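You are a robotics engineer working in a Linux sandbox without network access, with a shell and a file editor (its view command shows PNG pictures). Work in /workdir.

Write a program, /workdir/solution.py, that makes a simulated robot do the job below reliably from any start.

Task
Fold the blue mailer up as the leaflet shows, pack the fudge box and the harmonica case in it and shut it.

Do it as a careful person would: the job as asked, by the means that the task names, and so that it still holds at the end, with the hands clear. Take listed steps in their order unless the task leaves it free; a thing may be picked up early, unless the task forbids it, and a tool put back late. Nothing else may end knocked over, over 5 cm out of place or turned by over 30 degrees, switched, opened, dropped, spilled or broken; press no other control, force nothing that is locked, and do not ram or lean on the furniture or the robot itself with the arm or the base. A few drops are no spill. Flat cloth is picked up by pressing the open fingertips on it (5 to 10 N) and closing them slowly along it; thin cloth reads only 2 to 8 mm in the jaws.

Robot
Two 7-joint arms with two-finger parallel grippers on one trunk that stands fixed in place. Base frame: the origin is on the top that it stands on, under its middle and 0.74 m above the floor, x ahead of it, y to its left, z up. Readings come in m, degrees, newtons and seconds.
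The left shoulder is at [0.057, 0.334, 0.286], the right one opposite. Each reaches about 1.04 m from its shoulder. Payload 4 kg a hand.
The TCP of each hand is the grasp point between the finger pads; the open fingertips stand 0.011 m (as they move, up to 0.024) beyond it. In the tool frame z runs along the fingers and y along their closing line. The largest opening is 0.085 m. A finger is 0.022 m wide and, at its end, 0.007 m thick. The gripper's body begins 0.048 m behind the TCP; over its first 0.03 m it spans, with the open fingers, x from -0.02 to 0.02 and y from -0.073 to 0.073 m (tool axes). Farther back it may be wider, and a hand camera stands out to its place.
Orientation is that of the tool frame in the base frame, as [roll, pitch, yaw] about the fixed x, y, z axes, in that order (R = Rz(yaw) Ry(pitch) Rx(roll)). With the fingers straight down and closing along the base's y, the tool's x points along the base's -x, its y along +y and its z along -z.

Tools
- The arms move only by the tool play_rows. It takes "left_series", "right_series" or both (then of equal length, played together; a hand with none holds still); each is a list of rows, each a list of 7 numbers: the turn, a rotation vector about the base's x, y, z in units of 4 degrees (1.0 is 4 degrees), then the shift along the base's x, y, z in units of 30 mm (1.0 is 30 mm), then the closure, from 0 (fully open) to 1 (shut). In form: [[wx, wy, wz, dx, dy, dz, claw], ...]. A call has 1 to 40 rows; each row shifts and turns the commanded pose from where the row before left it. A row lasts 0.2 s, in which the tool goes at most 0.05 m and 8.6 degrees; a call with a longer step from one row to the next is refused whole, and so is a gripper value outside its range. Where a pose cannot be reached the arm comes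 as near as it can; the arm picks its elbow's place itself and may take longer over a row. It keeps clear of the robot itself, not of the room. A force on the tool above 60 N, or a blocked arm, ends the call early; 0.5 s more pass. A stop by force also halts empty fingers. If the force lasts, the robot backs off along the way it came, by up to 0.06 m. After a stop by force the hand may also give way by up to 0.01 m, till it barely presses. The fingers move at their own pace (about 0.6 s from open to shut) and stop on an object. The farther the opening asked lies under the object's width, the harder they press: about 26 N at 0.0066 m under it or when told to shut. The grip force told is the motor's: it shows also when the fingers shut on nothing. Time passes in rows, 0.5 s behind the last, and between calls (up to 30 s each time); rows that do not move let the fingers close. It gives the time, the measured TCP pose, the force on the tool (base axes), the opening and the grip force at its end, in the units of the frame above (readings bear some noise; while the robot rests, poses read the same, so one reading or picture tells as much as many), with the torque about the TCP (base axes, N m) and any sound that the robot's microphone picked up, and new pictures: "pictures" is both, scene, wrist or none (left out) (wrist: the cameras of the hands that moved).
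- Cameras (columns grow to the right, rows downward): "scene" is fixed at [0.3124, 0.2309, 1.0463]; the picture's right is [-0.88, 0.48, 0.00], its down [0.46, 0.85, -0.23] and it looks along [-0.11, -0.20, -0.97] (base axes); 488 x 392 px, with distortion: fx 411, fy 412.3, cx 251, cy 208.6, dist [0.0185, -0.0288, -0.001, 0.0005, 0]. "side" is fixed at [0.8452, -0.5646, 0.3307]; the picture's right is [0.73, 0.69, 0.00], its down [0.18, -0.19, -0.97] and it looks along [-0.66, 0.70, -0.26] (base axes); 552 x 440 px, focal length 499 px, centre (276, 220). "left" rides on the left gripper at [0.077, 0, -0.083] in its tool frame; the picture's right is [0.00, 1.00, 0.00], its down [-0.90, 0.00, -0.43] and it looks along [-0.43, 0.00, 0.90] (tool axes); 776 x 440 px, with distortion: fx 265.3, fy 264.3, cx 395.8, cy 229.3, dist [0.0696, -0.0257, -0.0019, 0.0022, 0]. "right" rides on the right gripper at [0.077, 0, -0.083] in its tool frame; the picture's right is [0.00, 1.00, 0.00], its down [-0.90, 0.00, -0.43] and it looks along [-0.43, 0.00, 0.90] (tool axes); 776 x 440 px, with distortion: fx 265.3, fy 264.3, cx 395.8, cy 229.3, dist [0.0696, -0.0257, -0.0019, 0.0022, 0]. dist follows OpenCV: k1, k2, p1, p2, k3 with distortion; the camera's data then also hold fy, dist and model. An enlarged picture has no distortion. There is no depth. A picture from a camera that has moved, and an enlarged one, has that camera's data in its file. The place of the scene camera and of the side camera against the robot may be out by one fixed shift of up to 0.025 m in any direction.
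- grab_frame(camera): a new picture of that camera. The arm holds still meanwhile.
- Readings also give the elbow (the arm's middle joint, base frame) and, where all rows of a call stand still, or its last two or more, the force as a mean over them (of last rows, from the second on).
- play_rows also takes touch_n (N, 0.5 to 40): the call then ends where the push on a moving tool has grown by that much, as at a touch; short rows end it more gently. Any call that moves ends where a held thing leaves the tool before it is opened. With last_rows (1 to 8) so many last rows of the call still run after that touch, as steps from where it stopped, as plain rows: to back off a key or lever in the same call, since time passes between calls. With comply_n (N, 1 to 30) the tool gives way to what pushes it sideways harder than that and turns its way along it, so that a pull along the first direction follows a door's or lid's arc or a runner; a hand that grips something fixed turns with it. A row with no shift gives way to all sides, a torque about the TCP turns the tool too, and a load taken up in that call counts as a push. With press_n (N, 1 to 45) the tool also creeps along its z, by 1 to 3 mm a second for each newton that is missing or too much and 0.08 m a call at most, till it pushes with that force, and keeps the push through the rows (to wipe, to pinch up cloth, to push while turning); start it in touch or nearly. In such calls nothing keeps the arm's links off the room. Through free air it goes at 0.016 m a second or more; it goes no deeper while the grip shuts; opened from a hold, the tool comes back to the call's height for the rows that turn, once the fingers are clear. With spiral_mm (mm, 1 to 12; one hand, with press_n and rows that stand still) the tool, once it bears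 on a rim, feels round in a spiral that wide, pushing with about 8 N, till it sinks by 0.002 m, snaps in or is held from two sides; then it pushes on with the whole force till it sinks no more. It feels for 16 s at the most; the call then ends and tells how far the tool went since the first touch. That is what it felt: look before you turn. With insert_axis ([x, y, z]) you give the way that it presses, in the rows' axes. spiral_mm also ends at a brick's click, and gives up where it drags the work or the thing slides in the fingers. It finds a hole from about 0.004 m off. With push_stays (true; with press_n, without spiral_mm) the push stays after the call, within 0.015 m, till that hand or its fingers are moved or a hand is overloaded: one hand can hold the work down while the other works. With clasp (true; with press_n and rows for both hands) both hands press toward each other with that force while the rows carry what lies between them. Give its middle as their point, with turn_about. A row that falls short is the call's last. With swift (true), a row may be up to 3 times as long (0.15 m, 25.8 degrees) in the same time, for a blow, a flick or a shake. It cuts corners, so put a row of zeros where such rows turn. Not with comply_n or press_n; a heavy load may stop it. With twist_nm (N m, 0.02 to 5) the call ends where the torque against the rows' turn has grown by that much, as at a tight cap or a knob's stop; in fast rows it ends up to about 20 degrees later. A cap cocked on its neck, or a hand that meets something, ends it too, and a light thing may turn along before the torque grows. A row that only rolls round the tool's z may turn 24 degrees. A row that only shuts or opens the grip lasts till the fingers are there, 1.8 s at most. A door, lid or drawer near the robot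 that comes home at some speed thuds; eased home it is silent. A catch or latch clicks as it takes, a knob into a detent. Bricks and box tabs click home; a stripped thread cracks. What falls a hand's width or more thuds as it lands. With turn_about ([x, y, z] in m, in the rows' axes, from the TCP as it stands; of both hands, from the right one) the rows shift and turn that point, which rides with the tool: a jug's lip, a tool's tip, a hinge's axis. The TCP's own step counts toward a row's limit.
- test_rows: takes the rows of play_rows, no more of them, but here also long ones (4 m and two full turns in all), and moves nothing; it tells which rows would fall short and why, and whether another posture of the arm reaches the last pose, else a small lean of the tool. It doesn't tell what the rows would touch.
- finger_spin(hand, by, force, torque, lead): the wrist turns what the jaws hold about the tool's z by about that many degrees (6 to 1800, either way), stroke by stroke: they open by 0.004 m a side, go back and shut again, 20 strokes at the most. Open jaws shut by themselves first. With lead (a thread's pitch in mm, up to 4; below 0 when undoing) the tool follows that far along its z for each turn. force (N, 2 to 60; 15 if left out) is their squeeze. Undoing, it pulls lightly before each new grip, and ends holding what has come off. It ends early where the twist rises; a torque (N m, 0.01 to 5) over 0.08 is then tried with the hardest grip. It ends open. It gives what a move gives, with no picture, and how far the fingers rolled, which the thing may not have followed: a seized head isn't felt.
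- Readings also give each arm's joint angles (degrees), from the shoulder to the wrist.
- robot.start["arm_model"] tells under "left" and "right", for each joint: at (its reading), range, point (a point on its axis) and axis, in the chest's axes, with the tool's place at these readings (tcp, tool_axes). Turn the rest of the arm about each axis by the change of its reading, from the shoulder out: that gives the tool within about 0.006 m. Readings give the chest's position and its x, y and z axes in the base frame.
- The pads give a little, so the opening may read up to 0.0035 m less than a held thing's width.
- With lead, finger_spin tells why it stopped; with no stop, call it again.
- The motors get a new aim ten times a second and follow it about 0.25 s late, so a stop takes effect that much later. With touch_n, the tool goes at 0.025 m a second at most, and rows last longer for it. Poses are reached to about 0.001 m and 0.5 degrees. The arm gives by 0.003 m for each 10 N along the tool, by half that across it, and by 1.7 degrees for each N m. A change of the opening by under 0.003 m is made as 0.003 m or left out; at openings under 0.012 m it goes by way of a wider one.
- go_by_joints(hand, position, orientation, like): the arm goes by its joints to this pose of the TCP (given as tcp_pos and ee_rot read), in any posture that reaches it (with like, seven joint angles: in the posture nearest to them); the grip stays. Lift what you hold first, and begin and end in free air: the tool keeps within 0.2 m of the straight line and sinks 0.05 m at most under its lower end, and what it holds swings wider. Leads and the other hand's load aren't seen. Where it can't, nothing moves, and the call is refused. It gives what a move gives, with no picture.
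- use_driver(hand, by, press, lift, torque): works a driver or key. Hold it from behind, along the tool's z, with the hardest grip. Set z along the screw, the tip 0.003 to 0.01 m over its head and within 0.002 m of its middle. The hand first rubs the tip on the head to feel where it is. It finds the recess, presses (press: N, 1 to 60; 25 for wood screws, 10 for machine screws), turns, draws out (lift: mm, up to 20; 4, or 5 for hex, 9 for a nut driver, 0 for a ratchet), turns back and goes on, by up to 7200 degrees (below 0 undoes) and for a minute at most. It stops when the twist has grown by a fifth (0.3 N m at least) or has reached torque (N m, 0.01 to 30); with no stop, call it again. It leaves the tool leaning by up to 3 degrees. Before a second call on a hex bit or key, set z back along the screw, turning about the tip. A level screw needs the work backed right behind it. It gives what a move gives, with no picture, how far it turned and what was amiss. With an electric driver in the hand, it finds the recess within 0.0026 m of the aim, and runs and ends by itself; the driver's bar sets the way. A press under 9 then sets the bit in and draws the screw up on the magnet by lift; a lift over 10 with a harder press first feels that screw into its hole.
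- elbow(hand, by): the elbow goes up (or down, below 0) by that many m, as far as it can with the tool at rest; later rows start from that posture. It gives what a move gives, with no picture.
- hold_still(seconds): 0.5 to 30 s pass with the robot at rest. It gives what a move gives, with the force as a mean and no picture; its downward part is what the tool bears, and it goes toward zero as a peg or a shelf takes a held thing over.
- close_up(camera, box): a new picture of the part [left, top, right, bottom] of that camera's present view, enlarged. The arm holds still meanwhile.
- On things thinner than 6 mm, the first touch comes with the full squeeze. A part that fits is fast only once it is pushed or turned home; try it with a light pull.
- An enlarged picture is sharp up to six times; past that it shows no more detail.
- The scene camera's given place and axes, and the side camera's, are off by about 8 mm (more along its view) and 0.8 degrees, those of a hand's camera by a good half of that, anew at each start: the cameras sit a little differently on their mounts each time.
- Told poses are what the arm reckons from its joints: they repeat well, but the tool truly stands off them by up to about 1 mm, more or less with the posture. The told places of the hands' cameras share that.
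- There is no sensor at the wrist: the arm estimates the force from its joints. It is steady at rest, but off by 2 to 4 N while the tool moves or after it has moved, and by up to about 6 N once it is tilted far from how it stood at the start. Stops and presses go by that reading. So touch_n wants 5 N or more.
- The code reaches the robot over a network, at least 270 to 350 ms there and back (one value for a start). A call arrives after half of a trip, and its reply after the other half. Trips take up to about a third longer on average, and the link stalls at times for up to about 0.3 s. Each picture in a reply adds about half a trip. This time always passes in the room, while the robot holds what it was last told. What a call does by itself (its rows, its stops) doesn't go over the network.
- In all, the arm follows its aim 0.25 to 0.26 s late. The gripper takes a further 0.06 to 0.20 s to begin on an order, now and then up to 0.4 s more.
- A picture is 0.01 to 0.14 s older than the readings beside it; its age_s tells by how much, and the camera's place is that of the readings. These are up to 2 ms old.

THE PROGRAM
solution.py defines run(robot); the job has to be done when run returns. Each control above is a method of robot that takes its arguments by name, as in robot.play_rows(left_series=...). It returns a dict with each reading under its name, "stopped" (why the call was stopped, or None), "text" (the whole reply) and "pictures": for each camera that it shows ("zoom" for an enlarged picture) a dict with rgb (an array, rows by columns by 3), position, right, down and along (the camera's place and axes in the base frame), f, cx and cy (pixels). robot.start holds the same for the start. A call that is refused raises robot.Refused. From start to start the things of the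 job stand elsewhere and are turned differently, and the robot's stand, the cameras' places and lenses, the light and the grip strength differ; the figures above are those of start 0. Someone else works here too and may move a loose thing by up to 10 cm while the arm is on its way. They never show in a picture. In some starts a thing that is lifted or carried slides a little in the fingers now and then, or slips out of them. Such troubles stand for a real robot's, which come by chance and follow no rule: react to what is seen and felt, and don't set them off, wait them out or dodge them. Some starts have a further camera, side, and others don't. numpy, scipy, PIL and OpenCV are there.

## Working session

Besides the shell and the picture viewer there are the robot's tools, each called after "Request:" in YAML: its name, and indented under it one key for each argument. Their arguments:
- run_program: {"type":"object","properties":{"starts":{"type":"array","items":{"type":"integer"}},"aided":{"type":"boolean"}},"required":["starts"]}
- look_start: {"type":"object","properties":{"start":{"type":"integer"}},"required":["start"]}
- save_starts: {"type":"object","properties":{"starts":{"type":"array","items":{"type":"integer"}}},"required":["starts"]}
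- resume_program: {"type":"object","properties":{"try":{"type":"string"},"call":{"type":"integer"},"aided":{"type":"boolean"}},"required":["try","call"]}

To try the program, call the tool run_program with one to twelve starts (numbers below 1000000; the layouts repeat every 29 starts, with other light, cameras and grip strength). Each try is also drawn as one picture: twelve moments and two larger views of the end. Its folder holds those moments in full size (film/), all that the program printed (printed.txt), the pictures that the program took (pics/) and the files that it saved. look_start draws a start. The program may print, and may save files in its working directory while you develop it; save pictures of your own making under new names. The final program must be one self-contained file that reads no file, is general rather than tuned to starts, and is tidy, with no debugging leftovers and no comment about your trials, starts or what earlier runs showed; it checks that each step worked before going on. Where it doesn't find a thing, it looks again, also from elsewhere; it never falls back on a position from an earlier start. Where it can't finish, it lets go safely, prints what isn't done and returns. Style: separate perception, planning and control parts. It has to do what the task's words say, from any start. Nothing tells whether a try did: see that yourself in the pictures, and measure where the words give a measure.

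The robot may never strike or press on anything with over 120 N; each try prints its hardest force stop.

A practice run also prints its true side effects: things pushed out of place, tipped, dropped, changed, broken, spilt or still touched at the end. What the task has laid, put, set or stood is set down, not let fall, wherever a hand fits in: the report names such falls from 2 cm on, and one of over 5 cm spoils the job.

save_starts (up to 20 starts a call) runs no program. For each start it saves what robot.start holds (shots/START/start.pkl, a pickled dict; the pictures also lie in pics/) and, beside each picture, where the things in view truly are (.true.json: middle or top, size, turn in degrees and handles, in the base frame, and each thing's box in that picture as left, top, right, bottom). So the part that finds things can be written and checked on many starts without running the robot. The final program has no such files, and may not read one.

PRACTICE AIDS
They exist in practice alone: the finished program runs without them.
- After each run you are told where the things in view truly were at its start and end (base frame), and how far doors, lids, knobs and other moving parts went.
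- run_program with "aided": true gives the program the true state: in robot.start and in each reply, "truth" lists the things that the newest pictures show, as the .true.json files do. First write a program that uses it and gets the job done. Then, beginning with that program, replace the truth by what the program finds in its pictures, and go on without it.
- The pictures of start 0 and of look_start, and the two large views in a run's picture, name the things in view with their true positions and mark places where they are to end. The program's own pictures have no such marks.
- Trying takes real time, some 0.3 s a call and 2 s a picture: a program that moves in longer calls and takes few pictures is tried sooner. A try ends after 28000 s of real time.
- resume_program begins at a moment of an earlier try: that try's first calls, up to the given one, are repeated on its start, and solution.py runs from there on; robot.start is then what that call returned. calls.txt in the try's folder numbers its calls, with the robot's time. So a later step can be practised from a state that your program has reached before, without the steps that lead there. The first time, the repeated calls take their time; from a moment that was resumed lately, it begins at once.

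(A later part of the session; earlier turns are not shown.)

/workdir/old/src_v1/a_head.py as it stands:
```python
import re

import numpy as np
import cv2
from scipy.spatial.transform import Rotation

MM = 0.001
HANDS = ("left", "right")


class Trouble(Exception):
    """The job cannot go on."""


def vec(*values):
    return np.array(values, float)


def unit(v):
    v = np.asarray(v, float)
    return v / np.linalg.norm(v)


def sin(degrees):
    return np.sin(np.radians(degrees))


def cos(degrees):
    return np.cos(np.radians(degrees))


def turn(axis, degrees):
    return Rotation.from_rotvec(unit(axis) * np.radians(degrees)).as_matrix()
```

```bash
cd /workdir && cat src/a_head.py src/b_perception.py
```

```text
"""Folds the blue mailer, packs the fudge box and the harmonica case in it and shuts it.

Places on the table are (x, y, yaw) in m and degrees. Points of the mailer are in mm in its own frame:
x along the front wall, y from the middle of the base toward the lid, z up.
"""
import itertools
import re
from collections import namedtuple

import cv2
import numpy as np
from scipy.optimize import least_squares
from scipy.spatial.distance import cdist
from scipy.spatial.transform import Rotation

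MM = 0.001


class Trouble(Exception):
    """A step did not work."""


def require(condition, complaint):
    if not condition:
        raise Trouble(complaint)


def vec(*values):
    return np.array(values, float)


def unit(v):
    return np.asarray(v, float) / np.linalg.norm(v)


def sin(degrees):
    return np.sin(np.radians(degrees))


def cos(degrees):
    return np.cos(np.radians(degrees))


def wrap(degrees):
    return (degrees + 180) % 360 - 180


def bearing(v):
    return np.degrees(np.arctan2(v[1], v[0]))


def compass(degrees):
    return vec(cos(degrees), sin(degrees), 0)


def turn(axis, degrees):
    return Rotation.from_rotvec(unit(axis) * np.radians(degrees)).as_matrix()


def level_grid(xs, ys, z):
    x, y = np.meshgrid(xs, ys, indexing="ij")
    return np.stack([x, y, np.full(x.shape, z)], -1).astype(float)


FRONT, BACK, OUT, IN, UP = vec(0, -1, 0), vec(0, 1, 0), vec(1, 0, 0), vec(-1, 0, 0), vec(0, 0, 1)


def on_table(place, points):
    """Points of a thing (mm, its own frame) in the base frame."""
    return np.asarray(points, float) @ turn(UP, place[2]).T * MM + vec(place[0], place[1], 0)


def is_near(place, other, distance, angle):
    return np.hypot(*(place[:2] - other[:2])) <= distance and abs(wrap(place[2] - other[2])) <= angle


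# ================================================================================================ the things
# Sizes in mm. `colour` weighs red, green and blue so that the item's top stands out from all around it;
# `warmth` is the range by which that top is warmer in colour than the table.
Item = namedtuple("Item", "name length width height colour warmth")
FUDGE = Item("fudge box", 115, 50, 21, (2, 1, -2), (0.07, 0.45))
HARMONICA = Item("harmonica case", 110, 36, 21, (1, -1, 0), (0.07, 5))
ITEMS = (FUDGE, HARMONICA)

CARD = 3.0
FRONT_OUTLINE = [(11, -118.5), (85, -118.5), (85, -116), (110, -114), (134, -101), (134, -62), (129, -57)]
FLAP_OUTLINE = [(134, -54.5), (153.3, -54.5), (153.3, -50.5), (160, -50.5), (222.7, -47.5),
                (222.7, 47.5), (160, 50.5), (153.3, 50.5), (153.3, 54.5), (134, 54.5)]
BACK_OUTLINE = [(129, 57), (134, 62), (134, 101), (110, 114), (85, 116), (86, 123), (100, 131), (114, 141), (124, 153),
                (132, 167), (132, 197), (77, 215), (77, 222.5), (71, 222.5), (71, 262), (66, 274), (54, 280), (0, 280)]
HALF_BLANK = FRONT_OUTLINE + FLAP_OUTLINE + BACK_OUTLINE
BLANK = np.array([(x, y, CARD) for x, y in HALF_BLANK] + [(-x, y, CARD) for x, y in HALF_BLANK[::-1]])
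BOX = vec((-88.5, -55.4, 0), (88.5, 55.4, 66.5))    # opposite corners of the folded box
LID_HINGE, LID_DEPTH = vec(55.5, 67), 103


# ================================================================================================ the robot
HANDS = ("left", "right")
OTHER = {"left": "right", "right": "left"}
SIGN = {"left": 1, "right": -1}
SHOULDER = {"left": vec(0.057, 0.334, 0.286), "right": vec(0.057, -0.334, 0.286)}
UPPER_ARM, FOREARM = 0.421, 0.314
MAX_OPENING = 0.085
STIFFNESS = 3200.0      # N/m along the tool


def tip_reach(opening):
    """How far the fingertips stand beyond the TCP at this opening."""
    return -0.033 + np.sqrt(0.0575 ** 2 - (opening / 2 - 0.0055) ** 2)


def rod(start, end, radius):
    """A rod as a row of balls (x, y, z, radius)."""
    count = int(np.linalg.norm(np.subtract(end, start)) / radius * 1.5) + 2
    return np.column_stack([np.linspace(start, end, count), np.full(count, radius)])


# The arms' columns, and the post of the scene camera between them.
STAND = np.vstack([rod(SHOULDER[hand] * (1, 1, 0), SHOULDER[hand], 0.048) for hand in HANDS]
                  + [rod((0, 0, 0.03), (0, 0, 0.05), 0.05), rod((0, 0, 0.05), (-0.13, 0, 0.7), 0.028)])


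class Pose:
    """A waypoint of one hand: TCP, tool axes, opening, the speed (m/s) on the way to it and a pause (s) at it."""

    def __init__(self, p, axes, opening, speed=0.2, pause=0.0):
        self.p, self.axes, self.opening, self.speed, self.pause = np.asarray(p, float), axes, opening, speed, pause

    def shifted(self, by=0.0, **changes):
        return Pose(**{"p": self.p + by, "axes": self.axes, "opening": self.opening, "speed": self.speed, **changes})

    def at_height(self, z, **changes):
        """The same pose with the lowest corner of the fingertips at height z."""
        along_x, along_y, along_z = self.axes[2]
        lowest = self.p[2] + along_z * tip_reach(self.opening) - abs(along_x) * 0.011 - abs(along_y) * (self.opening / 2 + 0.007)
        return self.shifted(UP * (z - lowest), **changes)

    def wrist(self):
        return self.p - 0.29 * self.axes[:, 2]

    def elbow(self, hand):
        """Where the elbow is when it points up."""
        span = self.wrist() - SHOULDER[hand]
        length, along = np.linalg.norm(span), unit(span)
        part = min((UPPER_ARM ** 2 - FOREARM ** 2 + length ** 2) / (2 * length), UPPER_ARM)
        return SHOULDER[hand] + along * part + unit(UP - along * along[2]) * np.sqrt(UPPER_ARM ** 2 - part ** 2)

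    def roll(self, hand):
        """Where the hand's camera points, seen from the shoulder. The last joint ends near 180 degrees."""
        return wrap(bearing(self.axes[:, 0]) - bearing(self.wrist() - SHOULDER[hand]))

    def balls(self):
        """The room that the hand and its wrist take."""
        half, tip = self.opening / 2, tip_reach(self.opening)
        half_hand = [(0, half + 0.004, tip - 0.01, 0.012), (0, half + 0.006, tip - 0.03, 0.014), (0, half + 0.02, -0.035, 0.017),
                     (0, 0.055, -0.08, 0.018), (0.05, 0.025, -0.165, 0.028)]
        balls = np.vstack([half_hand, np.multiply(half_hand, (1, -1, 1, 1)), (0.08, 0, -0.095, 0.025), (0, 0, -0.075, 0.035),
                           rod((0, 0, -0.12), (0, 0, -0.29), 0.048)])
        return np.column_stack([self.p + balls[:, :3] @ self.axes.T, balls[:, 3]])

    def fingers(self):
        """The corners of the solids that hide part of this hand's own picture."""
        half, tip = self.opening / 2, tip_reach(self.opening)
        pad = itertools.product((-0.014, 0.014), (half - 0.003, half + 0.012), (tip + 0.003, tip - 0.04))
        links = [(x, y, z) for x in (-0.023, 0.023)
                 for y, z in ((half - 0.003, tip - 0.033), (half + 0.036, tip - 0.04), (0.076, -0.06), (0, -0.06))]
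        return [self.p + (solid * vec(1, sign, 1)) @ self.axes.T for solid in (np.array(list(pad)), np.array(links)) for sign in (1, -1)]


# ================================================================================================ perception
MOUNT_SPREAD = vec(0.003, 0.003, 0.004, 0.006, 0.006, 0.006)    # how far a hand's camera may sit off (m, rad)
BALL = np.array([unit(v) for v in itertools.product((-1, 0, 1), repeat=3) if any(v)])


def is_blue(rgb):
    red, green, blue = np.moveaxis(rgb + 2, -1, 0)
    return (blue > 1.65 * red) & (blue > 1.2 * green) & (blue > 22)


def warmth(rgb):
    return np.log((rgb[..., 0] + 5) / (rgb[..., 2] + 5))


class View:
    """One picture with its camera's model, and with its colours set so that the table is grey.
    `mount` corrects the told place of the camera. Where the `hidden` solids stand in the picture, it reads NaN."""

    def __init__(self, camera, picture, mount, hidden=()):
        self.camera, self.picture, self.mount = camera, picture, mount
        self.position = np.array(picture["position"], float)
        self.axes = np.array([picture["right"], picture["down"], picture["along"]], float)
        self.rgb = cv2.GaussianBlur(np.asarray(picture["rgb"], np.float32), (0, 0), 0.6)
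        self.rgb[self.cover(hidden)] = np.nan
        table = self.colours(level_grid(np.arange(0, 0.3, 0.005), np.arange(-0.46, 0.55, 0.005), 0.0))
        table = table[np.isfinite(table[..., 0]) & ~is_blue(table)] + 1
        if len(table) > 50:
            self.rgb /= np.median(table / table[:, 1:2], axis=0)

    def project(self, points, mount=None):
        mount = self.mount if mount is None else mount
        local = (points - self.position) @ self.axes.T @ Rotation.from_rotvec(mount[3:]).as_matrix() + mount[:3]
        depth = np.maximum(local[..., 2], 1e-3)
        x, y = local[..., 0] / depth, local[..., 1] / depth
        k1, k2, p1, p2, k3 = self.picture.get("dist", (0, 0, 0, 0, 0))
        square = np.minimum(x * x + y * y, 3.2)
        gain = 1 + k1 * square + k2 * square ** 2 + k3 * square ** 3
        near_x, near_y = np.clip(x, -2, 2), np.clip(y, -2, 2)
        x = x * gain + 2 * p1 * near_x * near_y + p2 * (square + 2 * near_x ** 2)
        y = y * gain + 2 * p2 * near_x * near_y + p1 * (square + 2 * near_y ** 2)
        f = self.picture["f"]
        return np.stack([self.picture["cx"] + f * x, self.picture["cy"] + self.picture.get("fy", f) * y], -1)

    def cover(self, solids):
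        """Which pixels the convex solids (arrays of corners) cover."""
        mask = np.zeros(self.rgb.shape[:2], np.uint8)
        for corners in solids:
            if np.min((corners - self.position) @ self.axes[2]) > 0.01:
                cv2.fillConvexPoly(mask, cv2.convexHull(np.round(self.project(corners)).astype(np.int32)), 1)
        return mask > 0

    def pixels(self, uv):
        """Colours at a two-dimensional array of picture points; NaN where nothing is seen."""
        uv = np.clip(uv, -10, 1e4).astype(np.float32)
        return cv2.remap(self.rgb, uv[..., 0], uv[..., 1], cv2.INTER_LINEAR, borderValue=(np.nan,) * 3)

    def colours(self, points):
        return self.pixels(self.project(points))

    def blue_share(self, points):
        """The share of the lines of sight through these points that end on blue card."""
        colours = self.colours(points)
        return is_blue(colours).sum() / max(np.isfinite(colours[..., 0]).sum(), 1)

    def blue_edges(self, edges, reach):
        """Looks across each expected edge (point, direction, outward direction) for where the blue ends.
        Returns which were found, the picture points and the edges' normals there."""
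        points, tangents, outward = edges
        uv = self.project(points)
        along = self.project(points + tangents * MM) - uv
        across = self.project(points + outward * MM) - uv
        normals = np.stack([along[:, 1], -along[:, 0]], -1) / (np.linalg.norm(along, axis=1, keepdims=True) + 1e-9)
        normals *= np.sign(np.sum(normals * across, 1, keepdims=True))
        limit = 1.5 + reach * self.picture["f"] / np.linalg.norm(points - self.position, axis=1)
        span = int(min(limit.max(), 90)) + 5
        offsets = np.arange(-span, span + 1)
        colours = self.pixels(uv[:, None] + offsets[:, None] * normals[:, None])
        blue, level = is_blue(colours), np.maximum(colours[..., 2] - colours[..., 0], 0)
        fall = level[:, 2:-4] - level[:, 4:-2]
        fits = blue[:, :-6] & ~blue[:, 6:] & np.isfinite(level[:, 6:] + fall) & (np.abs(offsets[3:-3]) <= limit[:, None])
        score = np.where(fits, fall, 0)
        best = np.clip(score.argmax(1), 1, score.shape[1] - 2)
        before, peak, after = (np.nan_to_num(fall[np.arange(len(uv)), best + k]) for k in (-1, 0, 1))
        shift = np.clip(0.5 * (after - before) / np.maximum(2 * peak - before - after, 1e-3), -0.5, 0.5)
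        return score.max(1) > 6, uv + (offsets[3:-3][best] + shift)[:, None] * normals, normals


def edge_samples(lines, spacing=5.0):
    """Points along straight edges (start, end, outward direction; mm), with each edge's two directions."""
    rows = []
    for start, end, outward in lines:
        length = np.linalg.norm(end - start)
        for distance in np.arange(3 + (length - 6) % spacing / 2, length - 2.99, spacing):
            rows.append((start + (end - start) * distance / length, (end - start) / length, outward))
    return np.moveaxis(np.array(rows), 1, 0)


def flat_edges(outline, signs=(1, -1)):
    """The edges of card that lies flat. The outline runs counter-clockwise for x > 0; sign -1 mirrors it."""
    return edge_samples([(vec(s * x0, y0, CARD), vec(s * x1, y1, CARD), unit((s * (y1 - y0), x0 - x1, 0)))
                         for (x0, y0), (x1, y1) in zip(outline, outline[1:]) for s in signs])


def box_edges(view, place):
    """The edges of the folded box at which its blue ends for a camera that looks at it from the front."""
    (_, front, _), (side, back, top) = BOX
    eye = (view.position - vec(place[0], place[1], 0)) @ turn(UP, place[2]) / MM
    lines = [(vec(-side, front, 0), vec(side, front, 0), FRONT), (vec(-side, front, top - 1.5), vec(side, front, top - 1.5), UP)]
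    for sign in (1, -1):
        z = 0 if sign * eye[0] > side else top
        lines.append((vec(sign * side, front, z), vec(sign * side, back, z), sign * OUT))
    return edge_samples(lines, 4)


def search_near(sights, place, reach):
    """The place within reach at which most edges have blue inside them and none outside; `sights` pairs views with edges."""
    shifts = level_grid(*[np.arange(-reach, reach + MM, 0.004)] * 2, 0).reshape(-1, 1, 3)
    best = (-1, place)
    for yaw in place[2] + 3 * np.arange(-int(reach / 0.008), int(reach / 0.008) + 1):
        score = 0
        for view, (points, _, outward) in sights:
            inside, outside = (view.colours(on_table((*place[:2], yaw), (points + gap * outward)[::2]) + shifts) for gap in (-4, 4))
            score = score + (is_blue(inside) & ~is_blue(outside) & np.isfinite(outside[..., 0])).sum(1)
        if score.max() > best[0]:
            best = (score.max(), vec(*place[:2], yaw) + shifts[score.argmax(), 0])
    return best[1]


def fit_place(sights, place, reach, calibrate=False):
    """Moves the mailer till its edges lie on those in the pictures.
    With `calibrate` the cameras' mounts are fitted too. Returns the place and the share of the edges that agree."""
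    mounts = {view.camera: view.mount for view, _ in sights} if calibrate else {}
    state = np.concatenate([place, *mounts.values()])
    prior = np.concatenate([place, np.zeros(6 * len(mounts))])
    spread = np.concatenate([vec(0.05, 0.05, 20)] + [MOUNT_SPREAD] * len(mounts))

    def placed(edges, place):
        return on_table(place, edges[0]), *(edges[1:] @ turn(UP, place[2]).T)

    def misfits(state, found):
        tried = dict(zip(mounts, state[3:].reshape(-1, 6)))
        return np.concatenate([np.sum((view.project(on_table(state, edges[0][seen]), tried.get(view.camera)) - uv[seen]) * normals[seen], 1)
                               for (view, edges), (seen, uv, normals) in zip(sights, found)])

    for reach in np.geomspace(reach, 0.002, 5):
        found = [view.blue_edges(placed(edges, state), reach) for view, edges in sights]
        if sum(seen.sum() for seen, _, _ in found) < 12:
            return state[:3], 0.0
        state = least_squares(lambda s: np.concatenate([misfits(s, found), (s - prior) / spread]), state,
                              loss="cauchy", f_scale=max(0.7, 200 * reach), x_scale=spread).x
        for mount, fitted in zip(mounts.values(), state[3:].reshape(-1, 6)):
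            mount[:] = fitted
    in_view = sum(np.isfinite(view.colours(on_table(state, edges[:1]))[..., 0]).sum() for view, edges in sights)
    return state[:3], float(np.sum(np.abs(misfits(state, found)) < 1.5) / max(in_view, 30))


def search_blank(views, step=0.005):
    """The rough place of the flat blank: where its shape covers most blue and has least blue around it."""
    xs, ys = np.arange(-0.25, 0.7, step), np.arange(-0.7, 0.7, step)
    colours = np.array([view.colours(level_grid(xs, ys, CARD * MM)) for view in views])
    evidence = np.where(is_blue(colours).any(0), 1.0, np.where(np.isfinite(colours[..., 0]).any(0), -0.6, 0))
    half = int(0.31 / step)
    evidence = np.pad(evidence.astype(np.float32), half)
    best = (-np.inf, None)
    for yaw in range(-180, 180, 3):
        corners = np.round((on_table((0, 0, yaw), BLANK)[:, 1::-1] / step + half) * 8).astype(np.int32)
        inside = cv2.fillPoly(np.zeros((2 * half + 1,) * 2, np.float32), [corners], 1, shift=3)
        score = cv2.matchTemplate(evidence, 2 * inside - cv2.dilate(inside, np.ones((7, 7))), cv2.TM_CCORR)
        i, j = np.unravel_index(score.argmax(), score.shape)
        if score[i, j] > best[0]:
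            best = (score[i, j], vec(xs[i], ys[j], yaw))
    return best[1]


def table_edge(views):
    """How far ahead the table ends: where its hue gives way to that of the floor."""
    xs = np.arange(0.12, 0.6, 0.001)
    colours = np.concatenate([view.colours(level_grid(xs, np.arange(-0.4, 0.4, 0.004), 0.0)) for view in views], axis=1)
    colours[is_blue(colours)] = np.nan
    hue = np.ma.median(np.ma.masked_invalid(warmth(colours)), axis=1).filled(np.nan)
    rise = np.nan_to_num(hue[8:] - hue[:-8])
    first = np.flatnonzero(rise > 0.15)
    if not len(first):
        return xs[-1]
    near = slice(first[0], first[0] + 12)
    return float(np.average(xs[4:-4][near], weights=np.maximum(rise[near], 0)))


def search_top(view, item, z, centre, reach, yaws, step):
    """The best rectangle of the item's size and colour at height z, within `reach` (x, y) of the centre.
    Returns its place and how much it stands out from its surroundings."""
    length, width = round(item.length * MM / step), round(item.width * MM / step)
    band, count = max(2, round(0.003 / step)), int(np.hypot(*reach) / step)
    us = (np.arange(-count - band, count + band + length) - (length - 1) / 2) * step
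    vs = (np.arange(-count - band, count + band + width) - (width - 1) / 2) * step
    shifts = level_grid(*[np.arange(-count, count + 1) * step] * 2, 0.0)
    least, most = item.warmth
    best = (vec(*centre, 0), -np.inf)
    for yaw in yaws:
        axes = turn(UP, yaw)
        colours = view.colours(level_grid(us, vs, 0.0) @ axes.T + vec(*centre, z))
        seen, warm = np.isfinite(colours[..., 0]), warmth(colours)
        layers = (colours @ vec(*item.colour), colours.mean(-1), (warm > least) & (warm < most), seen)
        sums = [cv2.integral(np.where(seen, layer, 0).astype(float)) for layer in layers]

        def means(u0, u1, v0, v1):
            size = (u1 - u0) * (v1 - v0)
            u0, u1, v0, v1 = (slice(band + k, band + k + 2 * count + 1) for k in (u0, u1, v0, v1))
            *totals, area = (s[u1, v1] - s[u0, v1] - s[u1, v0] + s[u0, v0] for s in sums)
            return np.where(area > 0.4 * size, totals / np.maximum(area, 1), np.nan)

        tint, light, alike = means(0, length, 0, width)
        rims = (means(0, band, 0, width), means(length - band, length, 0, width),
                means(0, length, 0, band), means(0, length, width - band, width))
        around = (means(-band, 0, 0, width), means(length, length + band, 0, width),
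                  means(0, length, -band, 0), means(0, length, width, width + band))
        steps = np.nan_to_num([((rim[0] + tint) / 2 - out[0]) / (light + 25) for rim, out in zip(rims, around)], nan=-1.0)
        offsets = (shifts @ axes.T)[..., :2]
        allowed = (alike > 0.6) & np.all(np.abs(offsets) <= reach, -1)
        score = np.where(allowed, (steps.min(0) + 0.5 * np.minimum(steps, 0.6).mean(0)) / 1.5, -1)
        i, j = np.unravel_index(score.argmax(), score.shape)
        if score[i, j] > best[1]:
            best = (vec(*(centre + offsets[i, j]), yaw), score[i, j])
    return best


def find_item(views, item, centre, reach, level=0.0):
    """Where the item lies flat on something `level` mm high, or None."""
    z = (level + item.height) * MM
    found = []
    for view in views:
        rough, _ = search_top(view, item, z, centre, reach, range(0, 180, 6), 0.003)
        found.append(search_top(view, item, z, rough[:2], (0.008, 0.008), rough[2] + np.arange(-6, 6.1, 1), 0.001))
    place, contrast = max(found, key=lambda pair: pair[1])
    return place if contrast > 0.12 else None


def stray_blue(view, place):
    """How much blue card is seen around the folded box, as a share of the box's own area in the picture."""
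    def cover(margin):
        return view.cover([on_table(place, list(itertools.product(*(BOX + margin * vec((-1, -1, 0), (1, 1, 1))).T)))])

    return (is_blue(view.rgb) & cover(50) & ~cover(6)).sum() / max(cover(0).sum(), 1)


class Eyes:
    """Takes pictures and marks the robot's own parts in them."""

    def __init__(self, robot, hands):
        self.robot, self.hands = robot, hands
        self.mounts = {camera: np.zeros(6) for camera in HANDS + ("scene",)}

    def view(self, camera):
        picture = self.robot.grab_frame(camera=camera)["pictures"][camera]
        balls, hidden = [STAND], []
        for hand in HANDS:
            pose, elbow = self.hands.measured(hand), self.hands.elbow(hand)
            balls += [rod(SHOULDER[hand], elbow, 0.05), rod(elbow, pose.wrist(), 0.05)]
            if hand == camera:
                hidden += pose.fingers()
            else:
                balls.append(pose.balls() + vec(0, 0, 0, 0.005))
        hidden += [ball[:3] + BALL * ball[3] for ball in np.vstack(balls)]
        return View(camera, picture, self.mounts[camera], hidden)
```

```bash
cd /workdir && sed -n 1,270p src/c_planning.py
```

```text
# ================================================================================================ planning
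Hold = namedtuple("Hold", "take leave")     # the paths with which a hand takes hold of the mailer and lets it go
Way = namedtuple("Way", "hand stand lean place goal path")    # of shifting an item; the places' yaw is the heading of the grip


def interpolate(hand, start, path):
    """The poses that the hand passes, one for each row. It never rolls across the last joint's stop."""
    def heading(pose):
        return bearing(pose.wrist() - SHOULDER[hand]) + pose.roll(hand)

    steps = []
    for goal in path:
        shift, widening = goal.p - start.p, goal.opening - start.opening
        spin = np.degrees(Rotation.from_matrix(goal.axes @ start.axes.T).as_rotvec())
        if abs(spin[2]) > 60 and abs(heading(goal) - heading(start) - spin[2]) > 180:
            spin -= 360 * unit(spin)
        count = max(np.linalg.norm(shift) / min(0.2 * goal.speed, 0.049), np.linalg.norm(spin) / 8.4,
                    abs(widening) / min(0.2 * goal.speed, 0.03))
        count = max(1, int(np.ceil(count - 1e-6)))
        for part in np.arange(1, count + 1) / count:
            axes = Rotation.from_rotvec(np.radians(spin * part)).as_matrix() @ start.axes
            steps.append(Pose(start.p + shift * part, axes, start.opening + widening * part, speed=1.0))
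        steps += steps[-1:] * round(goal.pause / 0.2)
        start = goal
    return steps


class Side:
    """Waypoints of one hand in the frame of a thing; for the right hand x is mirrored, so x points to the hand's own side."""

    def __init__(self, place, hand="left"):
        self.place, self.hand = place, hand
        self.axes = turn(UP, place[2]) @ np.diag([SIGN[hand], 1.0, 1.0])

    def points(self, points):
        return on_table(self.place, np.multiply(points, (SIGN[self.hand], 1, 1)))

    def patch(self, xs, ys, z=0):
        return self.points(level_grid(np.linspace(*xs, 6), np.linspace(*ys, 6), z))

    def at(self, p, camera=FRONT, forward=0.0, outward=0.0, opening=0.0, finger=None, speed=200, pause=0.0):
        """The tool points down with its camera toward `camera`, and its wrist leans forward and outward by these angles.
        At p is the middle of the fingertips, or the pad's edge of the finger on side `finger`. Lengths are in mm."""
        lean = turn(OUT, forward) @ turn(BACK, outward)
        z, x = self.axes @ lean @ -UP, self.axes @ lean @ camera
        axes = np.column_stack([x, np.cross(z, x), z])
        offset = vec(0, 0, tip_reach(opening * MM))
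        if finger is not None:
            offset[1] = np.sign(axes[:, 1] @ self.axes @ finger) * opening * MM / 2
        return Pose(self.points(p) - axes @ offset, axes, opening * MM, speed * MM, pause)


def hand_beside(place):
    return "left" if place[1] > 0 else "right"


# ---- where the hands wait and look from
def survey_pose(hand, number=0):
    """High over the table: 0, 1 and 2 look at its middle in different ways, 3 at its far end on this side."""
    side = Side(vec(0.27, 0, 90), hand)
    return (side.at((140, 0, 340), forward=10, opening=85), side.at((160, 20, 240), IN, opening=85), over_flap(side),
            side.at((520, 50, 260), compass(-45), opening=85))[number]


def aside(hand):
    return Side(vec(0.27, 0, 90), hand).at((650, 0, 300), compass(-45), opening=85)


def waiting(side):
    return side.at((180, -70, 200), forward=10, opening=85)


def over_flap(side):
    return side.at((135, 0, 200), OUT, opening=85)


def before_flap(side):
    return side.at((200, -130, 150), compass(-45), opening=85)


# ---- where the work is done
def work_place(edge):
    """Between the arms and well before the post, with most of the base on the table."""
    return vec(min(0.27, edge - 0.02), 0.01, 90)


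def rim_margin(place, edge):
    """How far the rim of the front wall lies inside the table's edge, where the finger lifts it."""
    return edge - on_table(place, (40, FRONT_OUTLINE[0][1], 0))[0]


def opening_place(edge):
    """Where the front wall is lifted: with its rim well on the table or clear beyond it."""
    place = work_place(edge)
    margin = rim_margin(place, edge)
    return place + vec(margin - (min(margin, -0.028) if margin < 0.005 else max(margin, 0.038)), 0, 0)


def is_ready(place, edge):
    return is_near(place, opening_place(edge), 0.025, 10) and not -0.015 < rim_margin(place, edge) < 0.025


def drawn_out(place):
    """So far forward that the lid is out from under the post."""
    return vec(0.34, *place[1:])


class Room:
    """The part of the table that the blank and the fingers pass over on the way from one place to the work place."""
    STEP, ORIGIN = 0.002, vec(-0.4, -0.8)

    def __init__(self, place, edge):
        ready, work = opening_place(edge), work_place(edge)
        stops = [place, vec(*ready[:2], place[2]), ready, work, drawn_out(work)]
        shapes = [on_table(between, BLANK) for start, end in zip(stops, stops[1:]) for between in np.linspace(start, end, 20)]
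        shapes += [on_table(work, [(-x, -y, 0), (x, -y, 0), (x, y, 0), (-x, y, 0)]) for x, y in ((250, 60), (175, 120))]
        free = np.ones((600, 800), np.uint8)
        for shape in shapes:
            cv2.fillPoly(free, [self.cells(shape)[:, ::-1].copy()], 0)
        self.distance = cv2.distanceTransform(free, cv2.DIST_L2, 5) * self.STEP

    def cells(self, points):
        return np.clip(np.round((points[..., :2] - self.ORIGIN) / self.STEP), 0, (599, 799)).astype(np.int32)

    def gap(self, item, place):
        top = level_grid(np.linspace(-0.5, 0.5, 13) * item.length, np.linspace(-0.5, 0.5, 3) * item.width, 0)
        return self.distance[tuple(self.cells(on_table(place, top)).reshape(-1, 2).T)].min()


def parking_places(hand, edge):
    """Places before this hand's column, lengthwise toward it, the handiest first."""
    for y in (0.32, 0.35, 0.38, 0.41):
        place = vec(min(0.265, edge - 0.045), SIGN[hand] * y, 0)
        yield vec(*place[:2], bearing(place - SHOULDER[hand]))


def staging_place(side):
    """Beside the box, far enough from the shoulder for an upright grip."""
    return vec(*side.points((170, 2, 0))[:2], side.place[2] - 90)


# ---- holding the mailer
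def press(side, spot, force=35, high=0.12, **stance):
    """Comes down on the card and bears on it."""
    pose = side.at((*spot, CARD), **stance)
    return [pose.at_height(high), pose.at_height(0.012), pose.at_height(0.002 - force / STIFFNESS, speed=0.04, pause=0.2)]


def press_hold(side, spot, **stance):
    path = press(side, spot, **stance)
    return Hold(path, [path[0], waiting(side)])


def hold_base(side):
    return press_hold(side, (0, 38), force=32, camera=BACK, forward=-12, opening=85)


def hold_flap(side):
    return press_hold(side, (202, 15), forward=15)


def hold_flap_root(side):
    return press_hold(side, (100, 12), high=0.1, forward=15, opening=60)


def hold_between_ears(side):
    """Like hold_flap_root, but it leaves the front wall room to be bent far over."""
    stance = dict(forward=6, opening=60)
    way = [side.at(p, **stance) for p in ((140, -10, 130), (95, 0, 100), (95, 0, 30), (95, 24, 20))]
    return Hold(way + press(side, (95, 24), high=0.02, **stance), way[::-1] + [waiting(side)])


def hold_ears(side):
    """Draws each ear in, which sets its wall upright, then pinches both and bears down."""
    def at(y, z, opening, x=85.5, **pace):
        return side.at((x, y, z), forward=22, opening=opening, **pace)

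    shut, ajar = dict(speed=100, pause=0.6), dict(speed=100, pause=0.2)
    back = [at(20, 110, 50, 90), at(20, 28, 50, 90), at(20, 28, 0, **shut), at(13, 12, 0, speed=40, pause=0.8), at(13, 12, 30, **ajar)]
    front = [at(-12, 28, 30), at(-12, 28, 0, **shut), at(-4, 12, 0, speed=40, pause=0.8), at(-4, 12, 30, **ajar)]
    both = [at(6, 12, 30, speed=60, pause=0.6), at(6, 12, 0, **shut), at(6, -3, 0, speed=40)]
    return Hold(back + front + both, [at(6, 8, 0, pause=0.6), at(6, 8, 30, pause=0.4), at(6, 108, 30)])


def hold_side_wall(side):
    def at(y, z, opening, **pace):
        return side.at((85, y, z), forward=24, opening=opening, **pace)

    return Hold([side.at((110, -60, 130), forward=24, opening=35), at(-28, 85, 35), at(-8, 44, 35, speed=80),
                 at(-8, 44, 0, speed=60, pause=0.6), at(-8, 39, 0, speed=30)],
                [at(-8, 43, 0), at(-8, 43, 35, speed=80, pause=0.2), at(-30, 90, 35), side.at((140, -70, 140), forward=25), waiting(side)])


def hold_rim(side):
    """Bears on the side wall's top, clear of the closing lid."""
    def at(z, **pace):
        return side.at((92, 8, z), compass(-30), forward=30, outward=20, **pace)

    return Hold([at(120), at(78), at(60, speed=30)], [at(78, speed=60), at(120), waiting(side)])


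def drag(place, edge):
    """For each hand that takes part, the paths down onto the flat blank and on with it toward the opening place.
    Fingertips slip on card for about half the way, so they aim beyond it. Turning takes both hands."""
    goal = opening_place(edge)
    error = vec(*(goal - place)[:2], wrap(goal[2] - place[2]))
    far = np.hypot(*error[:2]) > 0.03
    stroke = 1.7 * error * (1, 1, 0 if far else 1)
    stroke /= max(1, np.hypot(*stroke[:2]) / 0.15, abs(stroke[2]) / 35)
    paths = {}
    for hand in [OTHER[hand_beside(place)]] if far else HANDS:
        spot = (0 if far else 105, max(0, (goal[0] - edge) / MM + 55))
        poses = [press(Side(place + part * stroke, hand), spot, force=14, high=0.06, forward=10) for part in np.linspace(-0.25, 0.75, 5)]
        paths[hand] = poses[0], [down.shifted(speed=0.06) for _, _, down in poses[1:]] + [poses[-1][-1], poses[-1][0]]
    return paths


# ---- front and back wall
def lift_front(side):
    """One finger bears against the front wall's rim and takes it up along its arc."""
    def rim(angle, radius, dz=0, **pace):
        return side.at((40, -54 - radius * cos(angle), radius * sin(angle) + dz), OUT, forward=6, opening=55, finger=FRONT, **pace)

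    return ([rim(0, 72, 60), rim(0, 72, 12, pause=0.6), rim(0, 72, -2.5, speed=30), rim(0, 57, -2.5, speed=20)]
            + [rim(angle, 57, dz, speed=40) for angle, dz in ((5, -2.5), (15, -2), (30, -2))]
            + [rim(50, 57, -2, speed=40, pause=1.0), rim(35, 62), rim(25, 80), rim(25, 80, 50)])


def bend_front(side, farthest, pause):
    """The shut fingers get behind the raised front wall and bend it over."""
    def at(angle, radius=50, dz=0, **pace):
        return side.at((30, -62 - radius * cos(angle), radius * sin(angle) + 1 + dz), forward=20, **pace)

    over = [at(angle, radius, speed=55) for angle, radius in ((20, 58), (35, 54), (50, 52), (70, 50), (90, 50), (105, 50), (120, 50), (130, 50))]
    rest = 0.5 * farthest - 10
    back = [at(angle, 52, speed=80) for angle in np.linspace(farthest - 10, rest, 5)]
    return [at(20, 85, 50), at(9, 80), at(9, 68, pause=0.6)] + over + [at(farthest, speed=30, pause=pause)] + back + [at(rest, 52, 70)]


def front_grip(side, opening=0, lean=0, up=38, tilt=0, **pace):
    """Pinches the front wall `up` mm above its foot, while the base is tilted about the back wall's crease."""
    p = (45, 54 - 108 * cos(tilt) - up * sin(lean), 108 * sin(tilt) + up * cos(lean) + 1.5)
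    return side.at(p, OUT, forward=lean, opening=opening, **pace)


def pinch_front(side):
    return [front_grip(side, 45, 25, 100), front_grip(side, 45, 25, speed=80), front_grip(side, 20, 25, speed=60),
            front_grip(side, 0, 25, speed=50, pause=0.6), front_grip(side, 0, 8)]


def hold_back_wall(side):
    stance = dict(camera=BACK, forward=-10)
    return Hold([side.at((65, 108, 40), **stance)] + press(side, (65, 108), force=30, high=0.03, **stance),
                [side.at((65, 108, 30), **stance), side.at((85, 108, 150), BACK), side.at((200, 0, 180), IN, forward=15)])


def swing_base(side):
    """The lid lies under the post, so the back wall is creased by swinging the base up against it."""
    up = [front_grip(side, lean=lean, tilt=tilt, speed=80) for tilt, lean in ((10, 5), (20, 0), (30, 0), (45, 0), (60, 0), (75, 0), (86, 0))]
    return up + [front_grip(side, tilt=99, speed=40, pause=4.4)] + [front_grip(side, tilt=tilt, speed=80) for tilt in (85, 70, 55)]


def free_lid(side):
    """Draws the blank forward till the lid springs up, and lays it back."""
    far = Side(drawn_out(side.place), side.hand)
    return ([front_grip(far, tilt=tilt, speed=100) for tilt in (55, 40, 25, 12)]
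            + [front_grip(side, tilt=8, speed=80), front_grip(side, lean=10, speed=50)])
```

```bash
cd /workdir && sed -n 270,500p src/c_planning.py; cat src/d_control.py
```

```text
def leave_front(side):
    return [front_grip(side, 0, 30), front_grip(side, 50, 40, speed=60), front_grip(side, 50, 40, 100)]


def bend_back(side):
    """The shut fingers get behind the lid, follow it down to the back wall and bend that far over."""
    def at(angle, radius=None, dz=0, **pace):
        y, z = (226 * cos(angle), 226 * sin(angle) - 22) if radius is None else (radius * cos(angle), radius * sin(angle))
        return side.at((50, 66 + y, z + dz), compass(-45), **pace)

    way = [at(angle, speed=80) for angle in (60, 75, 90)]
    way += [at(angle, radius, speed=80) for angle, radius in ((105, 204), (120, 200), (132, 190), (133, 120), (132, 60))]
    return ([side.at((60, -40, 230), compass(-45), forward=10), at(50, dz=70), at(35, dz=85), at(35, pause=0.6), at(45, speed=80)]
            + way + [at(140, 58, speed=40), at(147, 56, speed=30, pause=4.4)]
            + [pose.shifted(speed=0.1) for pose in way[:1:-1]] + [at(70), at(70, dz=70), side.at((80, -60, 270), compass(-45), forward=10)])


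# ---- ears and side walls
def bend_front_ear(side):
    def at(fold, z=9, radius=39, **pace):
        p = (85 + radius * cos(fold) + 11 * sin(fold), -56 + radius * sin(fold) - 11 * cos(fold), z)
        return side.at(p, compass(90 + max(fold, 10)), (24 if fold < 90 else 16) * cos(fold), 18 * sin(max(fold, 0)), **pace)

    return ([side.at((140, -100, 100), IN, forward=20), at(-60, 85, 55), at(-60, 9, 55), at(-30)]
            + [at(fold, speed=60) for fold in (0, 20, 45, 70, 95, 120, 135)] + [at(148, speed=40, pause=3.8)]
            + [at(fold, speed=80) for fold in (135, 120, 95, 65)] + [at(65, 110, pause=0.4)])


def bend_back_ear(side):
    def at(p, lean, **pace):
        return side.at(p, compass(-45), 0.75 * lean, 0.6 * lean, **pace)

    def ear(fold, lean, z, **pace):
        return at((85 + 39 * cos(fold) + 11 * sin(fold), 59 - 39 * sin(fold) + 11 * cos(fold), z), lean, **pace)

    way = ((0, 42, 28), (20, 40, 28), (45, 35, 28), (70, 30, 31), (95, 22, 31), (115, 20, 28), (130, 18, 17))
    back = ((130, 18, 16), (115, 20, 28), (95, 22, 32), (70, 25, 32))
    return ([at((150, -20, 110), 25), at((165, 40, 60), 38), at((158, 100, 28), 42), at((118, 100, 28), 42, speed=60, pause=0.6)]
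            + [ear(*stop, speed=60) for stop in way] + [ear(148, 15, 10, speed=40, pause=3.8)]
            + [ear(*stop, speed=80) for stop in back] + [at((130, 10, 35), 25), at((140, 0, 100), 15)])


def raise_side_wall(side):
    """Lifts the inner wall by its rim, pinches it and pulls the outer wall upright with it."""
    def at(x, z, opening=55, finger=OUT, forward=10, outward=0, **pace):
        return side.at((x, -3, z), FRONT, forward, outward, opening, finger, **pace)

    def rim(angle, radius, dz=0, **pace):
        return at(158 + radius * cos(angle), radius * sin(angle) + dz, forward=12, outward=5, **pace)

    def held(angle, opening=0, **pace):
        return at(88.2 + 71.5 * cos(angle), 44 + 64 * sin(angle), opening, None, **pace)

    return ([at(200, 120), rim(0, 75, 60), rim(0, 75).at_height(0.008), rim(0, 75, speed=30).at_height(-0.0025),
             rim(0, 58, speed=20).at_height(-0.0025, pause=0.6)]
            + [rim(angle, radius, speed=40) for angle, radius in ((5, 58), (15, 58), (30, 58), (50, 59))]
            + [rim(65, 61, speed=40, pause=1.0), rim(50, 70, speed=80), rim(35, 80), rim(25, 80, -24, pause=0.8)]
            + [rim(angle, 66, -22, speed=50) for angle in (27, 37, 50, 70)]
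            + [at(162, 44, speed=50, pause=0.8), at(162, 44, 14, speed=60), held(0, speed=40, pause=0.8)],
            [held(angle, speed=60) for angle in (15, 30, 45, 60, 75)]
            + [held(89, speed=40, pause=2.8), held(70, speed=80), held(55, speed=80), held(55, 30, pause=0.4), at(140, 130, 30, None, speed=80)])


def roll_side_wall(side):
    """The inner finger sweeps the inner wall over the ears and down; the outer one keeps the outer wall upright."""
    def at(x, z, opening, y=28, forward=36, speed=60, pause=0.0):
        return side.at((x, y, z), forward=forward, opening=opening, finger=IN, speed=speed, pause=pause)

    return [at(180, 135, 30, 0, 15, 200), at(180, 92, 30, 10, speed=200), at(140, 95, 40), at(105, 102, 55), at(80, 99, 65),
            at(62, 84, 65, pause=0.8), at(59, 72, 65), at(58, 58, 65, pause=0.8), at(58, 54, 32, speed=30), at(58, 40, 32, speed=40),
            at(60, 27, 30, speed=40, pause=0.8), astride(side, 22, 16, 20), astride(side, 14, 16, 20)]


def astride(side, z, opening, speed=100, pause=0.0):
    """The fingers on both faces of the rolled wall; between them the links bear on its top."""
    return side.at((84, 28, z), forward=36, opening=opening, speed=speed, pause=pause)


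def leave_side_wall(side):
    return [astride(side, 22, 0, pause=0.6), astride(side, 22, 30, 200, 0.4), side.at((84, 8, 122), forward=36, opening=30)]


# ---- lid
def on_lid(angle, distance, behind=0.0):
    """y and z of a point of the lid, which is upright at 0 degrees and shut at 90."""
    return LID_HINGE + distance * vec(-sin(angle), cos(angle)) + behind * vec(cos(angle), sin(angle))


def on_tuck(angle, fold, distance, behind=0.0):
    return on_lid(angle, LID_DEPTH) + on_lid(angle + fold, distance, behind) - LID_HINGE


def bend_wing(side):
    def at(p, forward, outward, **pace):
        return side.at(p, compass(-45), forward, outward, **pace)

    def wing(fold, lid, forward, outward, **pace):
        p = (77 + 42 * cos(fold) + 11 * sin(fold), *on_lid(lid, 50, 11 * cos(fold) - 42 * sin(fold)))
        return at(p, forward, outward, **pace)

    way = ((0, 0, 28, 25), (20, 8, 28, 25), (45, 8, 28, 23), (70, 4, 28, 20), (95, 0, 30, 18), (120, -4, 32, 16), (145, -8, 32, 15))
    return ([at((165, 0, 130), 28, 22), at((165, 85, 120), 28, 25), at((122, 85, 118), 28, 25, speed=80, pause=0.6)]
            + [wing(*stop, speed=60) for stop in way] + [wing(176, -20, 32, 15, speed=40, pause=3.8)]
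            + [wing(*stop, speed=80) for stop in way[:2:-1]] + [at((140, -30, 130), 28, 15)])


def crease_tuck(side):
    """The path to the pinch on the tuck, and the one that bends it over while the lid leans back."""
    def at(lid, fold, opening=0, distance=25, **pace):
        return side.at((35, *on_tuck(lid, fold, distance)), IN, lid + fold, 15, opening, **pace)

    return ([side.at((120, -10, 260), compass(-120), forward=10, opening=60), at(-8, 0, 60, 90), at(-8, 0, 60, speed=80),
             at(-8, 0, speed=60, pause=0.6)],
            [at(lid, fold, speed=60) for lid, fold in np.linspace((-8, 0), (-42, 108), 9)[1:]] + [at(-42, 108, pause=3.8)]
            + [at(lid, fold, speed=80) for lid, fold in np.linspace((-42, 108), (-24, 62), 4)[1:]]
            + [at(-24, 62, 40, speed=80), at(-24, 62, 40, 90), side.at((170, -40, 240), forward=15, opening=40)])


def close_lid(side):
    """One finger brings the lid down; the other bends the tuck under and leads it in behind the front wall."""
    def one(lid, distance, forward=0, opening=85, dz=0, **pace):
        y, z = on_lid(lid, distance, CARD / 2)
        return side.at((28, y, z + dz), IN, forward, 12, opening, BACK, **pace)

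    def both(lid, fold, distance, down_tuck, speed):
        span = on_lid(lid, distance, CARD / 2) - on_tuck(lid, fold, down_tuck, CARD / 2)
        return one(lid, distance, bearing(span), np.linalg.norm(span), speed=speed)

    return ([side.at((120, -10, 260), compass(-120), opening=85), one(-38, 112, dz=80), one(-38, 112, speed=80, pause=0.6)]
            + [one(lid, distance, speed=80) for lid, distance in ((-20, 95), (0, 92), (15, 90), (30, 88))]
            + [one(42, 86, -8, speed=60), one(52, 84, -10, speed=60), one(52, 84, -10, 55, speed=60, pause=0.8)]
            + [both(52, *stop, 40) for stop in ((68, 80, 40), (85, 72, 40), (100, 65, 39), (110, 62, 38))]
            + [both(52, 110, 62, 38, 40).shifted(pause=0.8)]
            + [both(*stop, 30) for stop in ((57, 109, 62, 34), (63, 107, 63, 28), (71, 103, 66, 21))]
            + [both(71, 103, 66, 21, 30).shifted(pause=0.8), one(73, 68, 10, 65, speed=40), one(78, 78, 5, 75, speed=40),
               one(84, 85, 0, 75, speed=40), one(90, 85, 0, 75, -2, speed=20, pause=3.8), one(90, 85, 0, 75, 15, speed=30),
               one(90, 85, 0, 75, 90), waiting(side)])


def push_back(side, distance):
    """The open fingers push the shut box toward the robot by its front wall."""
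    def at(y, z, **pace):
        return side.at((0, y, z), forward=25, opening=85, **pace)

    return [at(-130, 150), at(-100, 18), at(-78, 18, speed=60), at(distance / MM - 70, 18, speed=30, pause=0.4), at(-100, 18), at(-130, 150)]


# ---- the items
def item_grip(item, place, lean, gap=-6, dz=0, back=0, **pace):
    """Fingers on the item's long sides, `gap` mm wider than it; the wrist leans toward the item's heading."""
    pose = Side(place).at((0, 0, 3 + 11 * sin(lean) + dz if lean else 12 + dz), OUT, outward=lean, opening=item.width + gap, **pace)
    return pose.shifted(-pose.axes[:, 2] * back * MM, pause=pose.pause)


def over_item(item, place, lean):
    return item_grip(item, place, lean, 22, back=110)


def carry(item, place, goal, lean, edge):
    """Low over the table, round the column of the arm on that side."""
    column = SHOULDER[hand_beside(goal)]

    def polar(place):
        offset = place[:2] - column[:2]
        return vec(np.linalg.norm(offset), bearing(offset), place[2])

    start, end = polar(place), polar(goal)
    end[2] = start[2] + end[1] - start[1] + wrap(end[2] - end[1] - start[2] + start[1])
    way = []
    for radius, angle, yaw in np.linspace(start, end, 9):
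        x, y, _ = column + radius * compass(angle)
        way.append(vec(min(x, max(edge - 0.03, place[0], goal[0])), y, yaw))
    return [item_grip(item, where, lean, dz=15, speed=80) for where in way]


def item_balls(item, place):
    reach = (item.length - item.width) / 2 + 5
    return rod(*on_table(place, [(-reach, 0, 0), (reach, 0, 0)]), (item.width / 2 + 3) * MM)


def box_balls(place):
    """The room that the folded box takes with its lid open."""
    lines = ((60, -25, 35, 45), (60, 25, 35, 45), (50, 50, 110, 45), (50, 85, 160, 45), (45, 80, 200, 45))
    return np.vstack([rod(*on_table(place, [(-x, y, z), (x, y, z)]), radius * MM) for x, y, z, radius in lines])


def is_passable(hand, poses, obstacles):
    for pose in poses:
        elbow = pose.elbow(hand)
        balls = np.vstack([pose.balls(), rod(elbow, pose.wrist(), 0.048), rod(elbow, (elbow + SHOULDER[hand]) / 2, 0.05)])
        gap = np.min(cdist(balls[:, :3], obstacles[:, :3]) - balls[:, 3:] - obstacles[:, 3])
        if gap < 0.006 or not 0.258 < np.linalg.norm(pose.wrist() - SHOULDER[hand]) < 0.715 or abs(pose.roll(hand)) > 150:
            return False
    return True


def arm_balls(hand, pose):
    return np.vstack([rod(SHOULDER[hand], pose.elbow(hand), 0.06), rod(pose.elbow(hand), pose.wrist(), 0.06), pose.balls()])


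def ways_to_shift(stands, item, place, goal, edge, obstacles):
    """The ways in which the item can be taken to the goal, the most upright grips first.
    `stands` has for each hand that may do it the poses of both hands beforehand."""
    for lean, hand, turns in itertools.product(range(0, 49, 3), stands, itertools.product((0, 180), repeat=2)):
        here, there = (vec(*where[:2], wrap(where[2] + half_turn)) for where, half_turn in zip((place, goal), turns))
        path = [over_item(item, here, lean), item_grip(item, here, lean, 22), *carry(item, here, there, lean, edge),
                item_grip(item, there, lean), over_item(item, there, lean)]
        around = np.vstack([obstacles, arm_balls(OTHER[hand], stands[hand][OTHER[hand]])])
        if is_passable(hand, path, around) and is_passable(hand, interpolate(hand, stands[hand][hand], path[:1]), around):
            yield Way(hand, stands[hand], lean, here, there, path)


def into_box(side, item, place, depth):
    """The paths that bring the item over the box, down into it till the fingertips are at height `depth`, and the hand out again."""
    def at(z, y=0, gap=-6, **pace):
        return side.at((0, y, z), IN, opening=item.width + gap, **pace)

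    return ([item_grip(item, place, 0, dz=103, speed=100), side.at((110, -25, 115), compass(-120), opening=item.width - 6, speed=100),
             at(115, -20, speed=100), at(80, -6, speed=80)],
            [at(depth + 8, speed=60), at(depth, speed=30)],
            [at(depth, gap=4, speed=40, pause=0.8), at(80, -6, 4, speed=80), at(120, -30, 4), waiting(side)])


# ================================================================================================ control
class Hands:
    """Plays waypoints on both arms and keeps track of what they were last told."""

    def __init__(self, robot):
        self.robot, self.reply, self.sounds = robot, robot.start, ""
        self.aim = {hand: self.measured(hand) for hand in HANDS}

    def measured(self, hand):
        axes = Rotation.from_euler("xyz", self.reply[hand + "_ee_rot"], degrees=True).as_matrix()
        return Pose(self.reply[hand + "_tcp_pos"], axes, float(np.clip(self.reply[hand + "_opening"], 0, MAX_OPENING)))

    def opening(self, hand):
        return self.reply[hand + "_opening"] / MM

    def force(self, hand):
        return np.array(self.reply[hand + "_ft_force"], float)

    def elbow(self, hand):
        return np.array(self.reply[hand + "_elbow"], float)

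    def resync(self):
        """A call that ends early leaves both arms aimed at where they stand."""
        for hand in HANDS:
            self.aim[hand] = self.measured(hand).shifted(opening=self.aim[hand].opening)

    @staticmethod
    def rows(poses):
        return [[*(np.degrees(Rotation.from_matrix(after.axes @ before.axes.T).as_rotvec()) / 4).tolist(),
                 *((after.p - before.p) / 0.03).tolist(), float(np.clip(1 - after.opening / MAX_OPENING, 0, 1))]
                for before, after in zip(poses, poses[1:])]

    def can_play(self, hand, path):
        poses = [self.aim[hand]] + interpolate(hand, self.aim[hand], [pose.shifted(speed=1.0) for pose in path])
        picks = np.unique(np.linspace(0, len(poses) - 1, 41).round().astype(int))
        reply = self.robot.test_rows(**{hand + "_series": self.rows([poses[k] for k in picks])})
        return "short by" not in reply["text"]

    def paired(self, paths):
        """Equally many steps for both hands. A hand without a path gets steps too, so that it keeps any push."""
        steps = {hand: interpolate(hand, self.aim[hand], paths[hand] or [self.aim[hand]]) for hand in HANDS}
        count = max(len(poses) for poses in steps.values())
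        return {hand: poses + poses[-1:] * (count - len(poses)) for hand, poses in steps.items()}

    def move(self, left=(), right=(), carrying=False, **options):
        """Plays a path on either hand or both. Returns whether a touch that was asked for ended it."""
        steps, self.sounds = self.paired({"left": left, "right": right}), ""
        while steps["left"]:
            played = min(len(steps["left"]), 40)
            series = {hand + "_series": self.rows([self.aim[hand]] + steps[hand][:played]) for hand in HANDS}
            self.reply = self.robot.play_rows(**series, **options)
            self.sounds += " ".join(re.findall(r"heard: (.*)", self.reply["text"])) + " "
            self.aim = {hand: steps[hand][played - 1].shifted(speed=0.2) for hand in HANDS}
            stopped = self.reply["stopped"] or ("out of reach" if "out of reach" in self.reply["text"] else "")
            if not stopped:
                steps = {hand: poses[played:] for hand, poses in steps.items()}
                continue
            self.resync()
            if "as was asked" in stopped:
                return True
            require("left the tool" in stopped and not carrying, stopped.split(";")[0])
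            row = re.search(r"row (\d+)", stopped)
            played = min(int(row.group(1)), played) if row else played
            steps = self.paired({hand: poses[played - 1:] for hand, poses in steps.items()})
        return False

    def move_one(self, hand, path, **options):
        return self.move(**{hand: path}, **options)

    def go_by_joints(self, hand, goal):
        """Brings the arm to the pose with its elbow up."""
        heading = bearing(goal.wrist() - SHOULDER[hand])
        self.reply = self.robot.go_by_joints(
            hand=hand, position=goal.p.tolist(), like=[-heading, 5, 0, 100, 0, 80, -goal.roll(hand)],
            orientation=Rotation.from_matrix(goal.axes).as_euler("xyz", degrees=True).tolist())
        self.resync()
        require(not self.reply["stopped"], "the arm was stopped")
        self.aim[hand] = goal.shifted(opening=self.aim[hand].opening)
```

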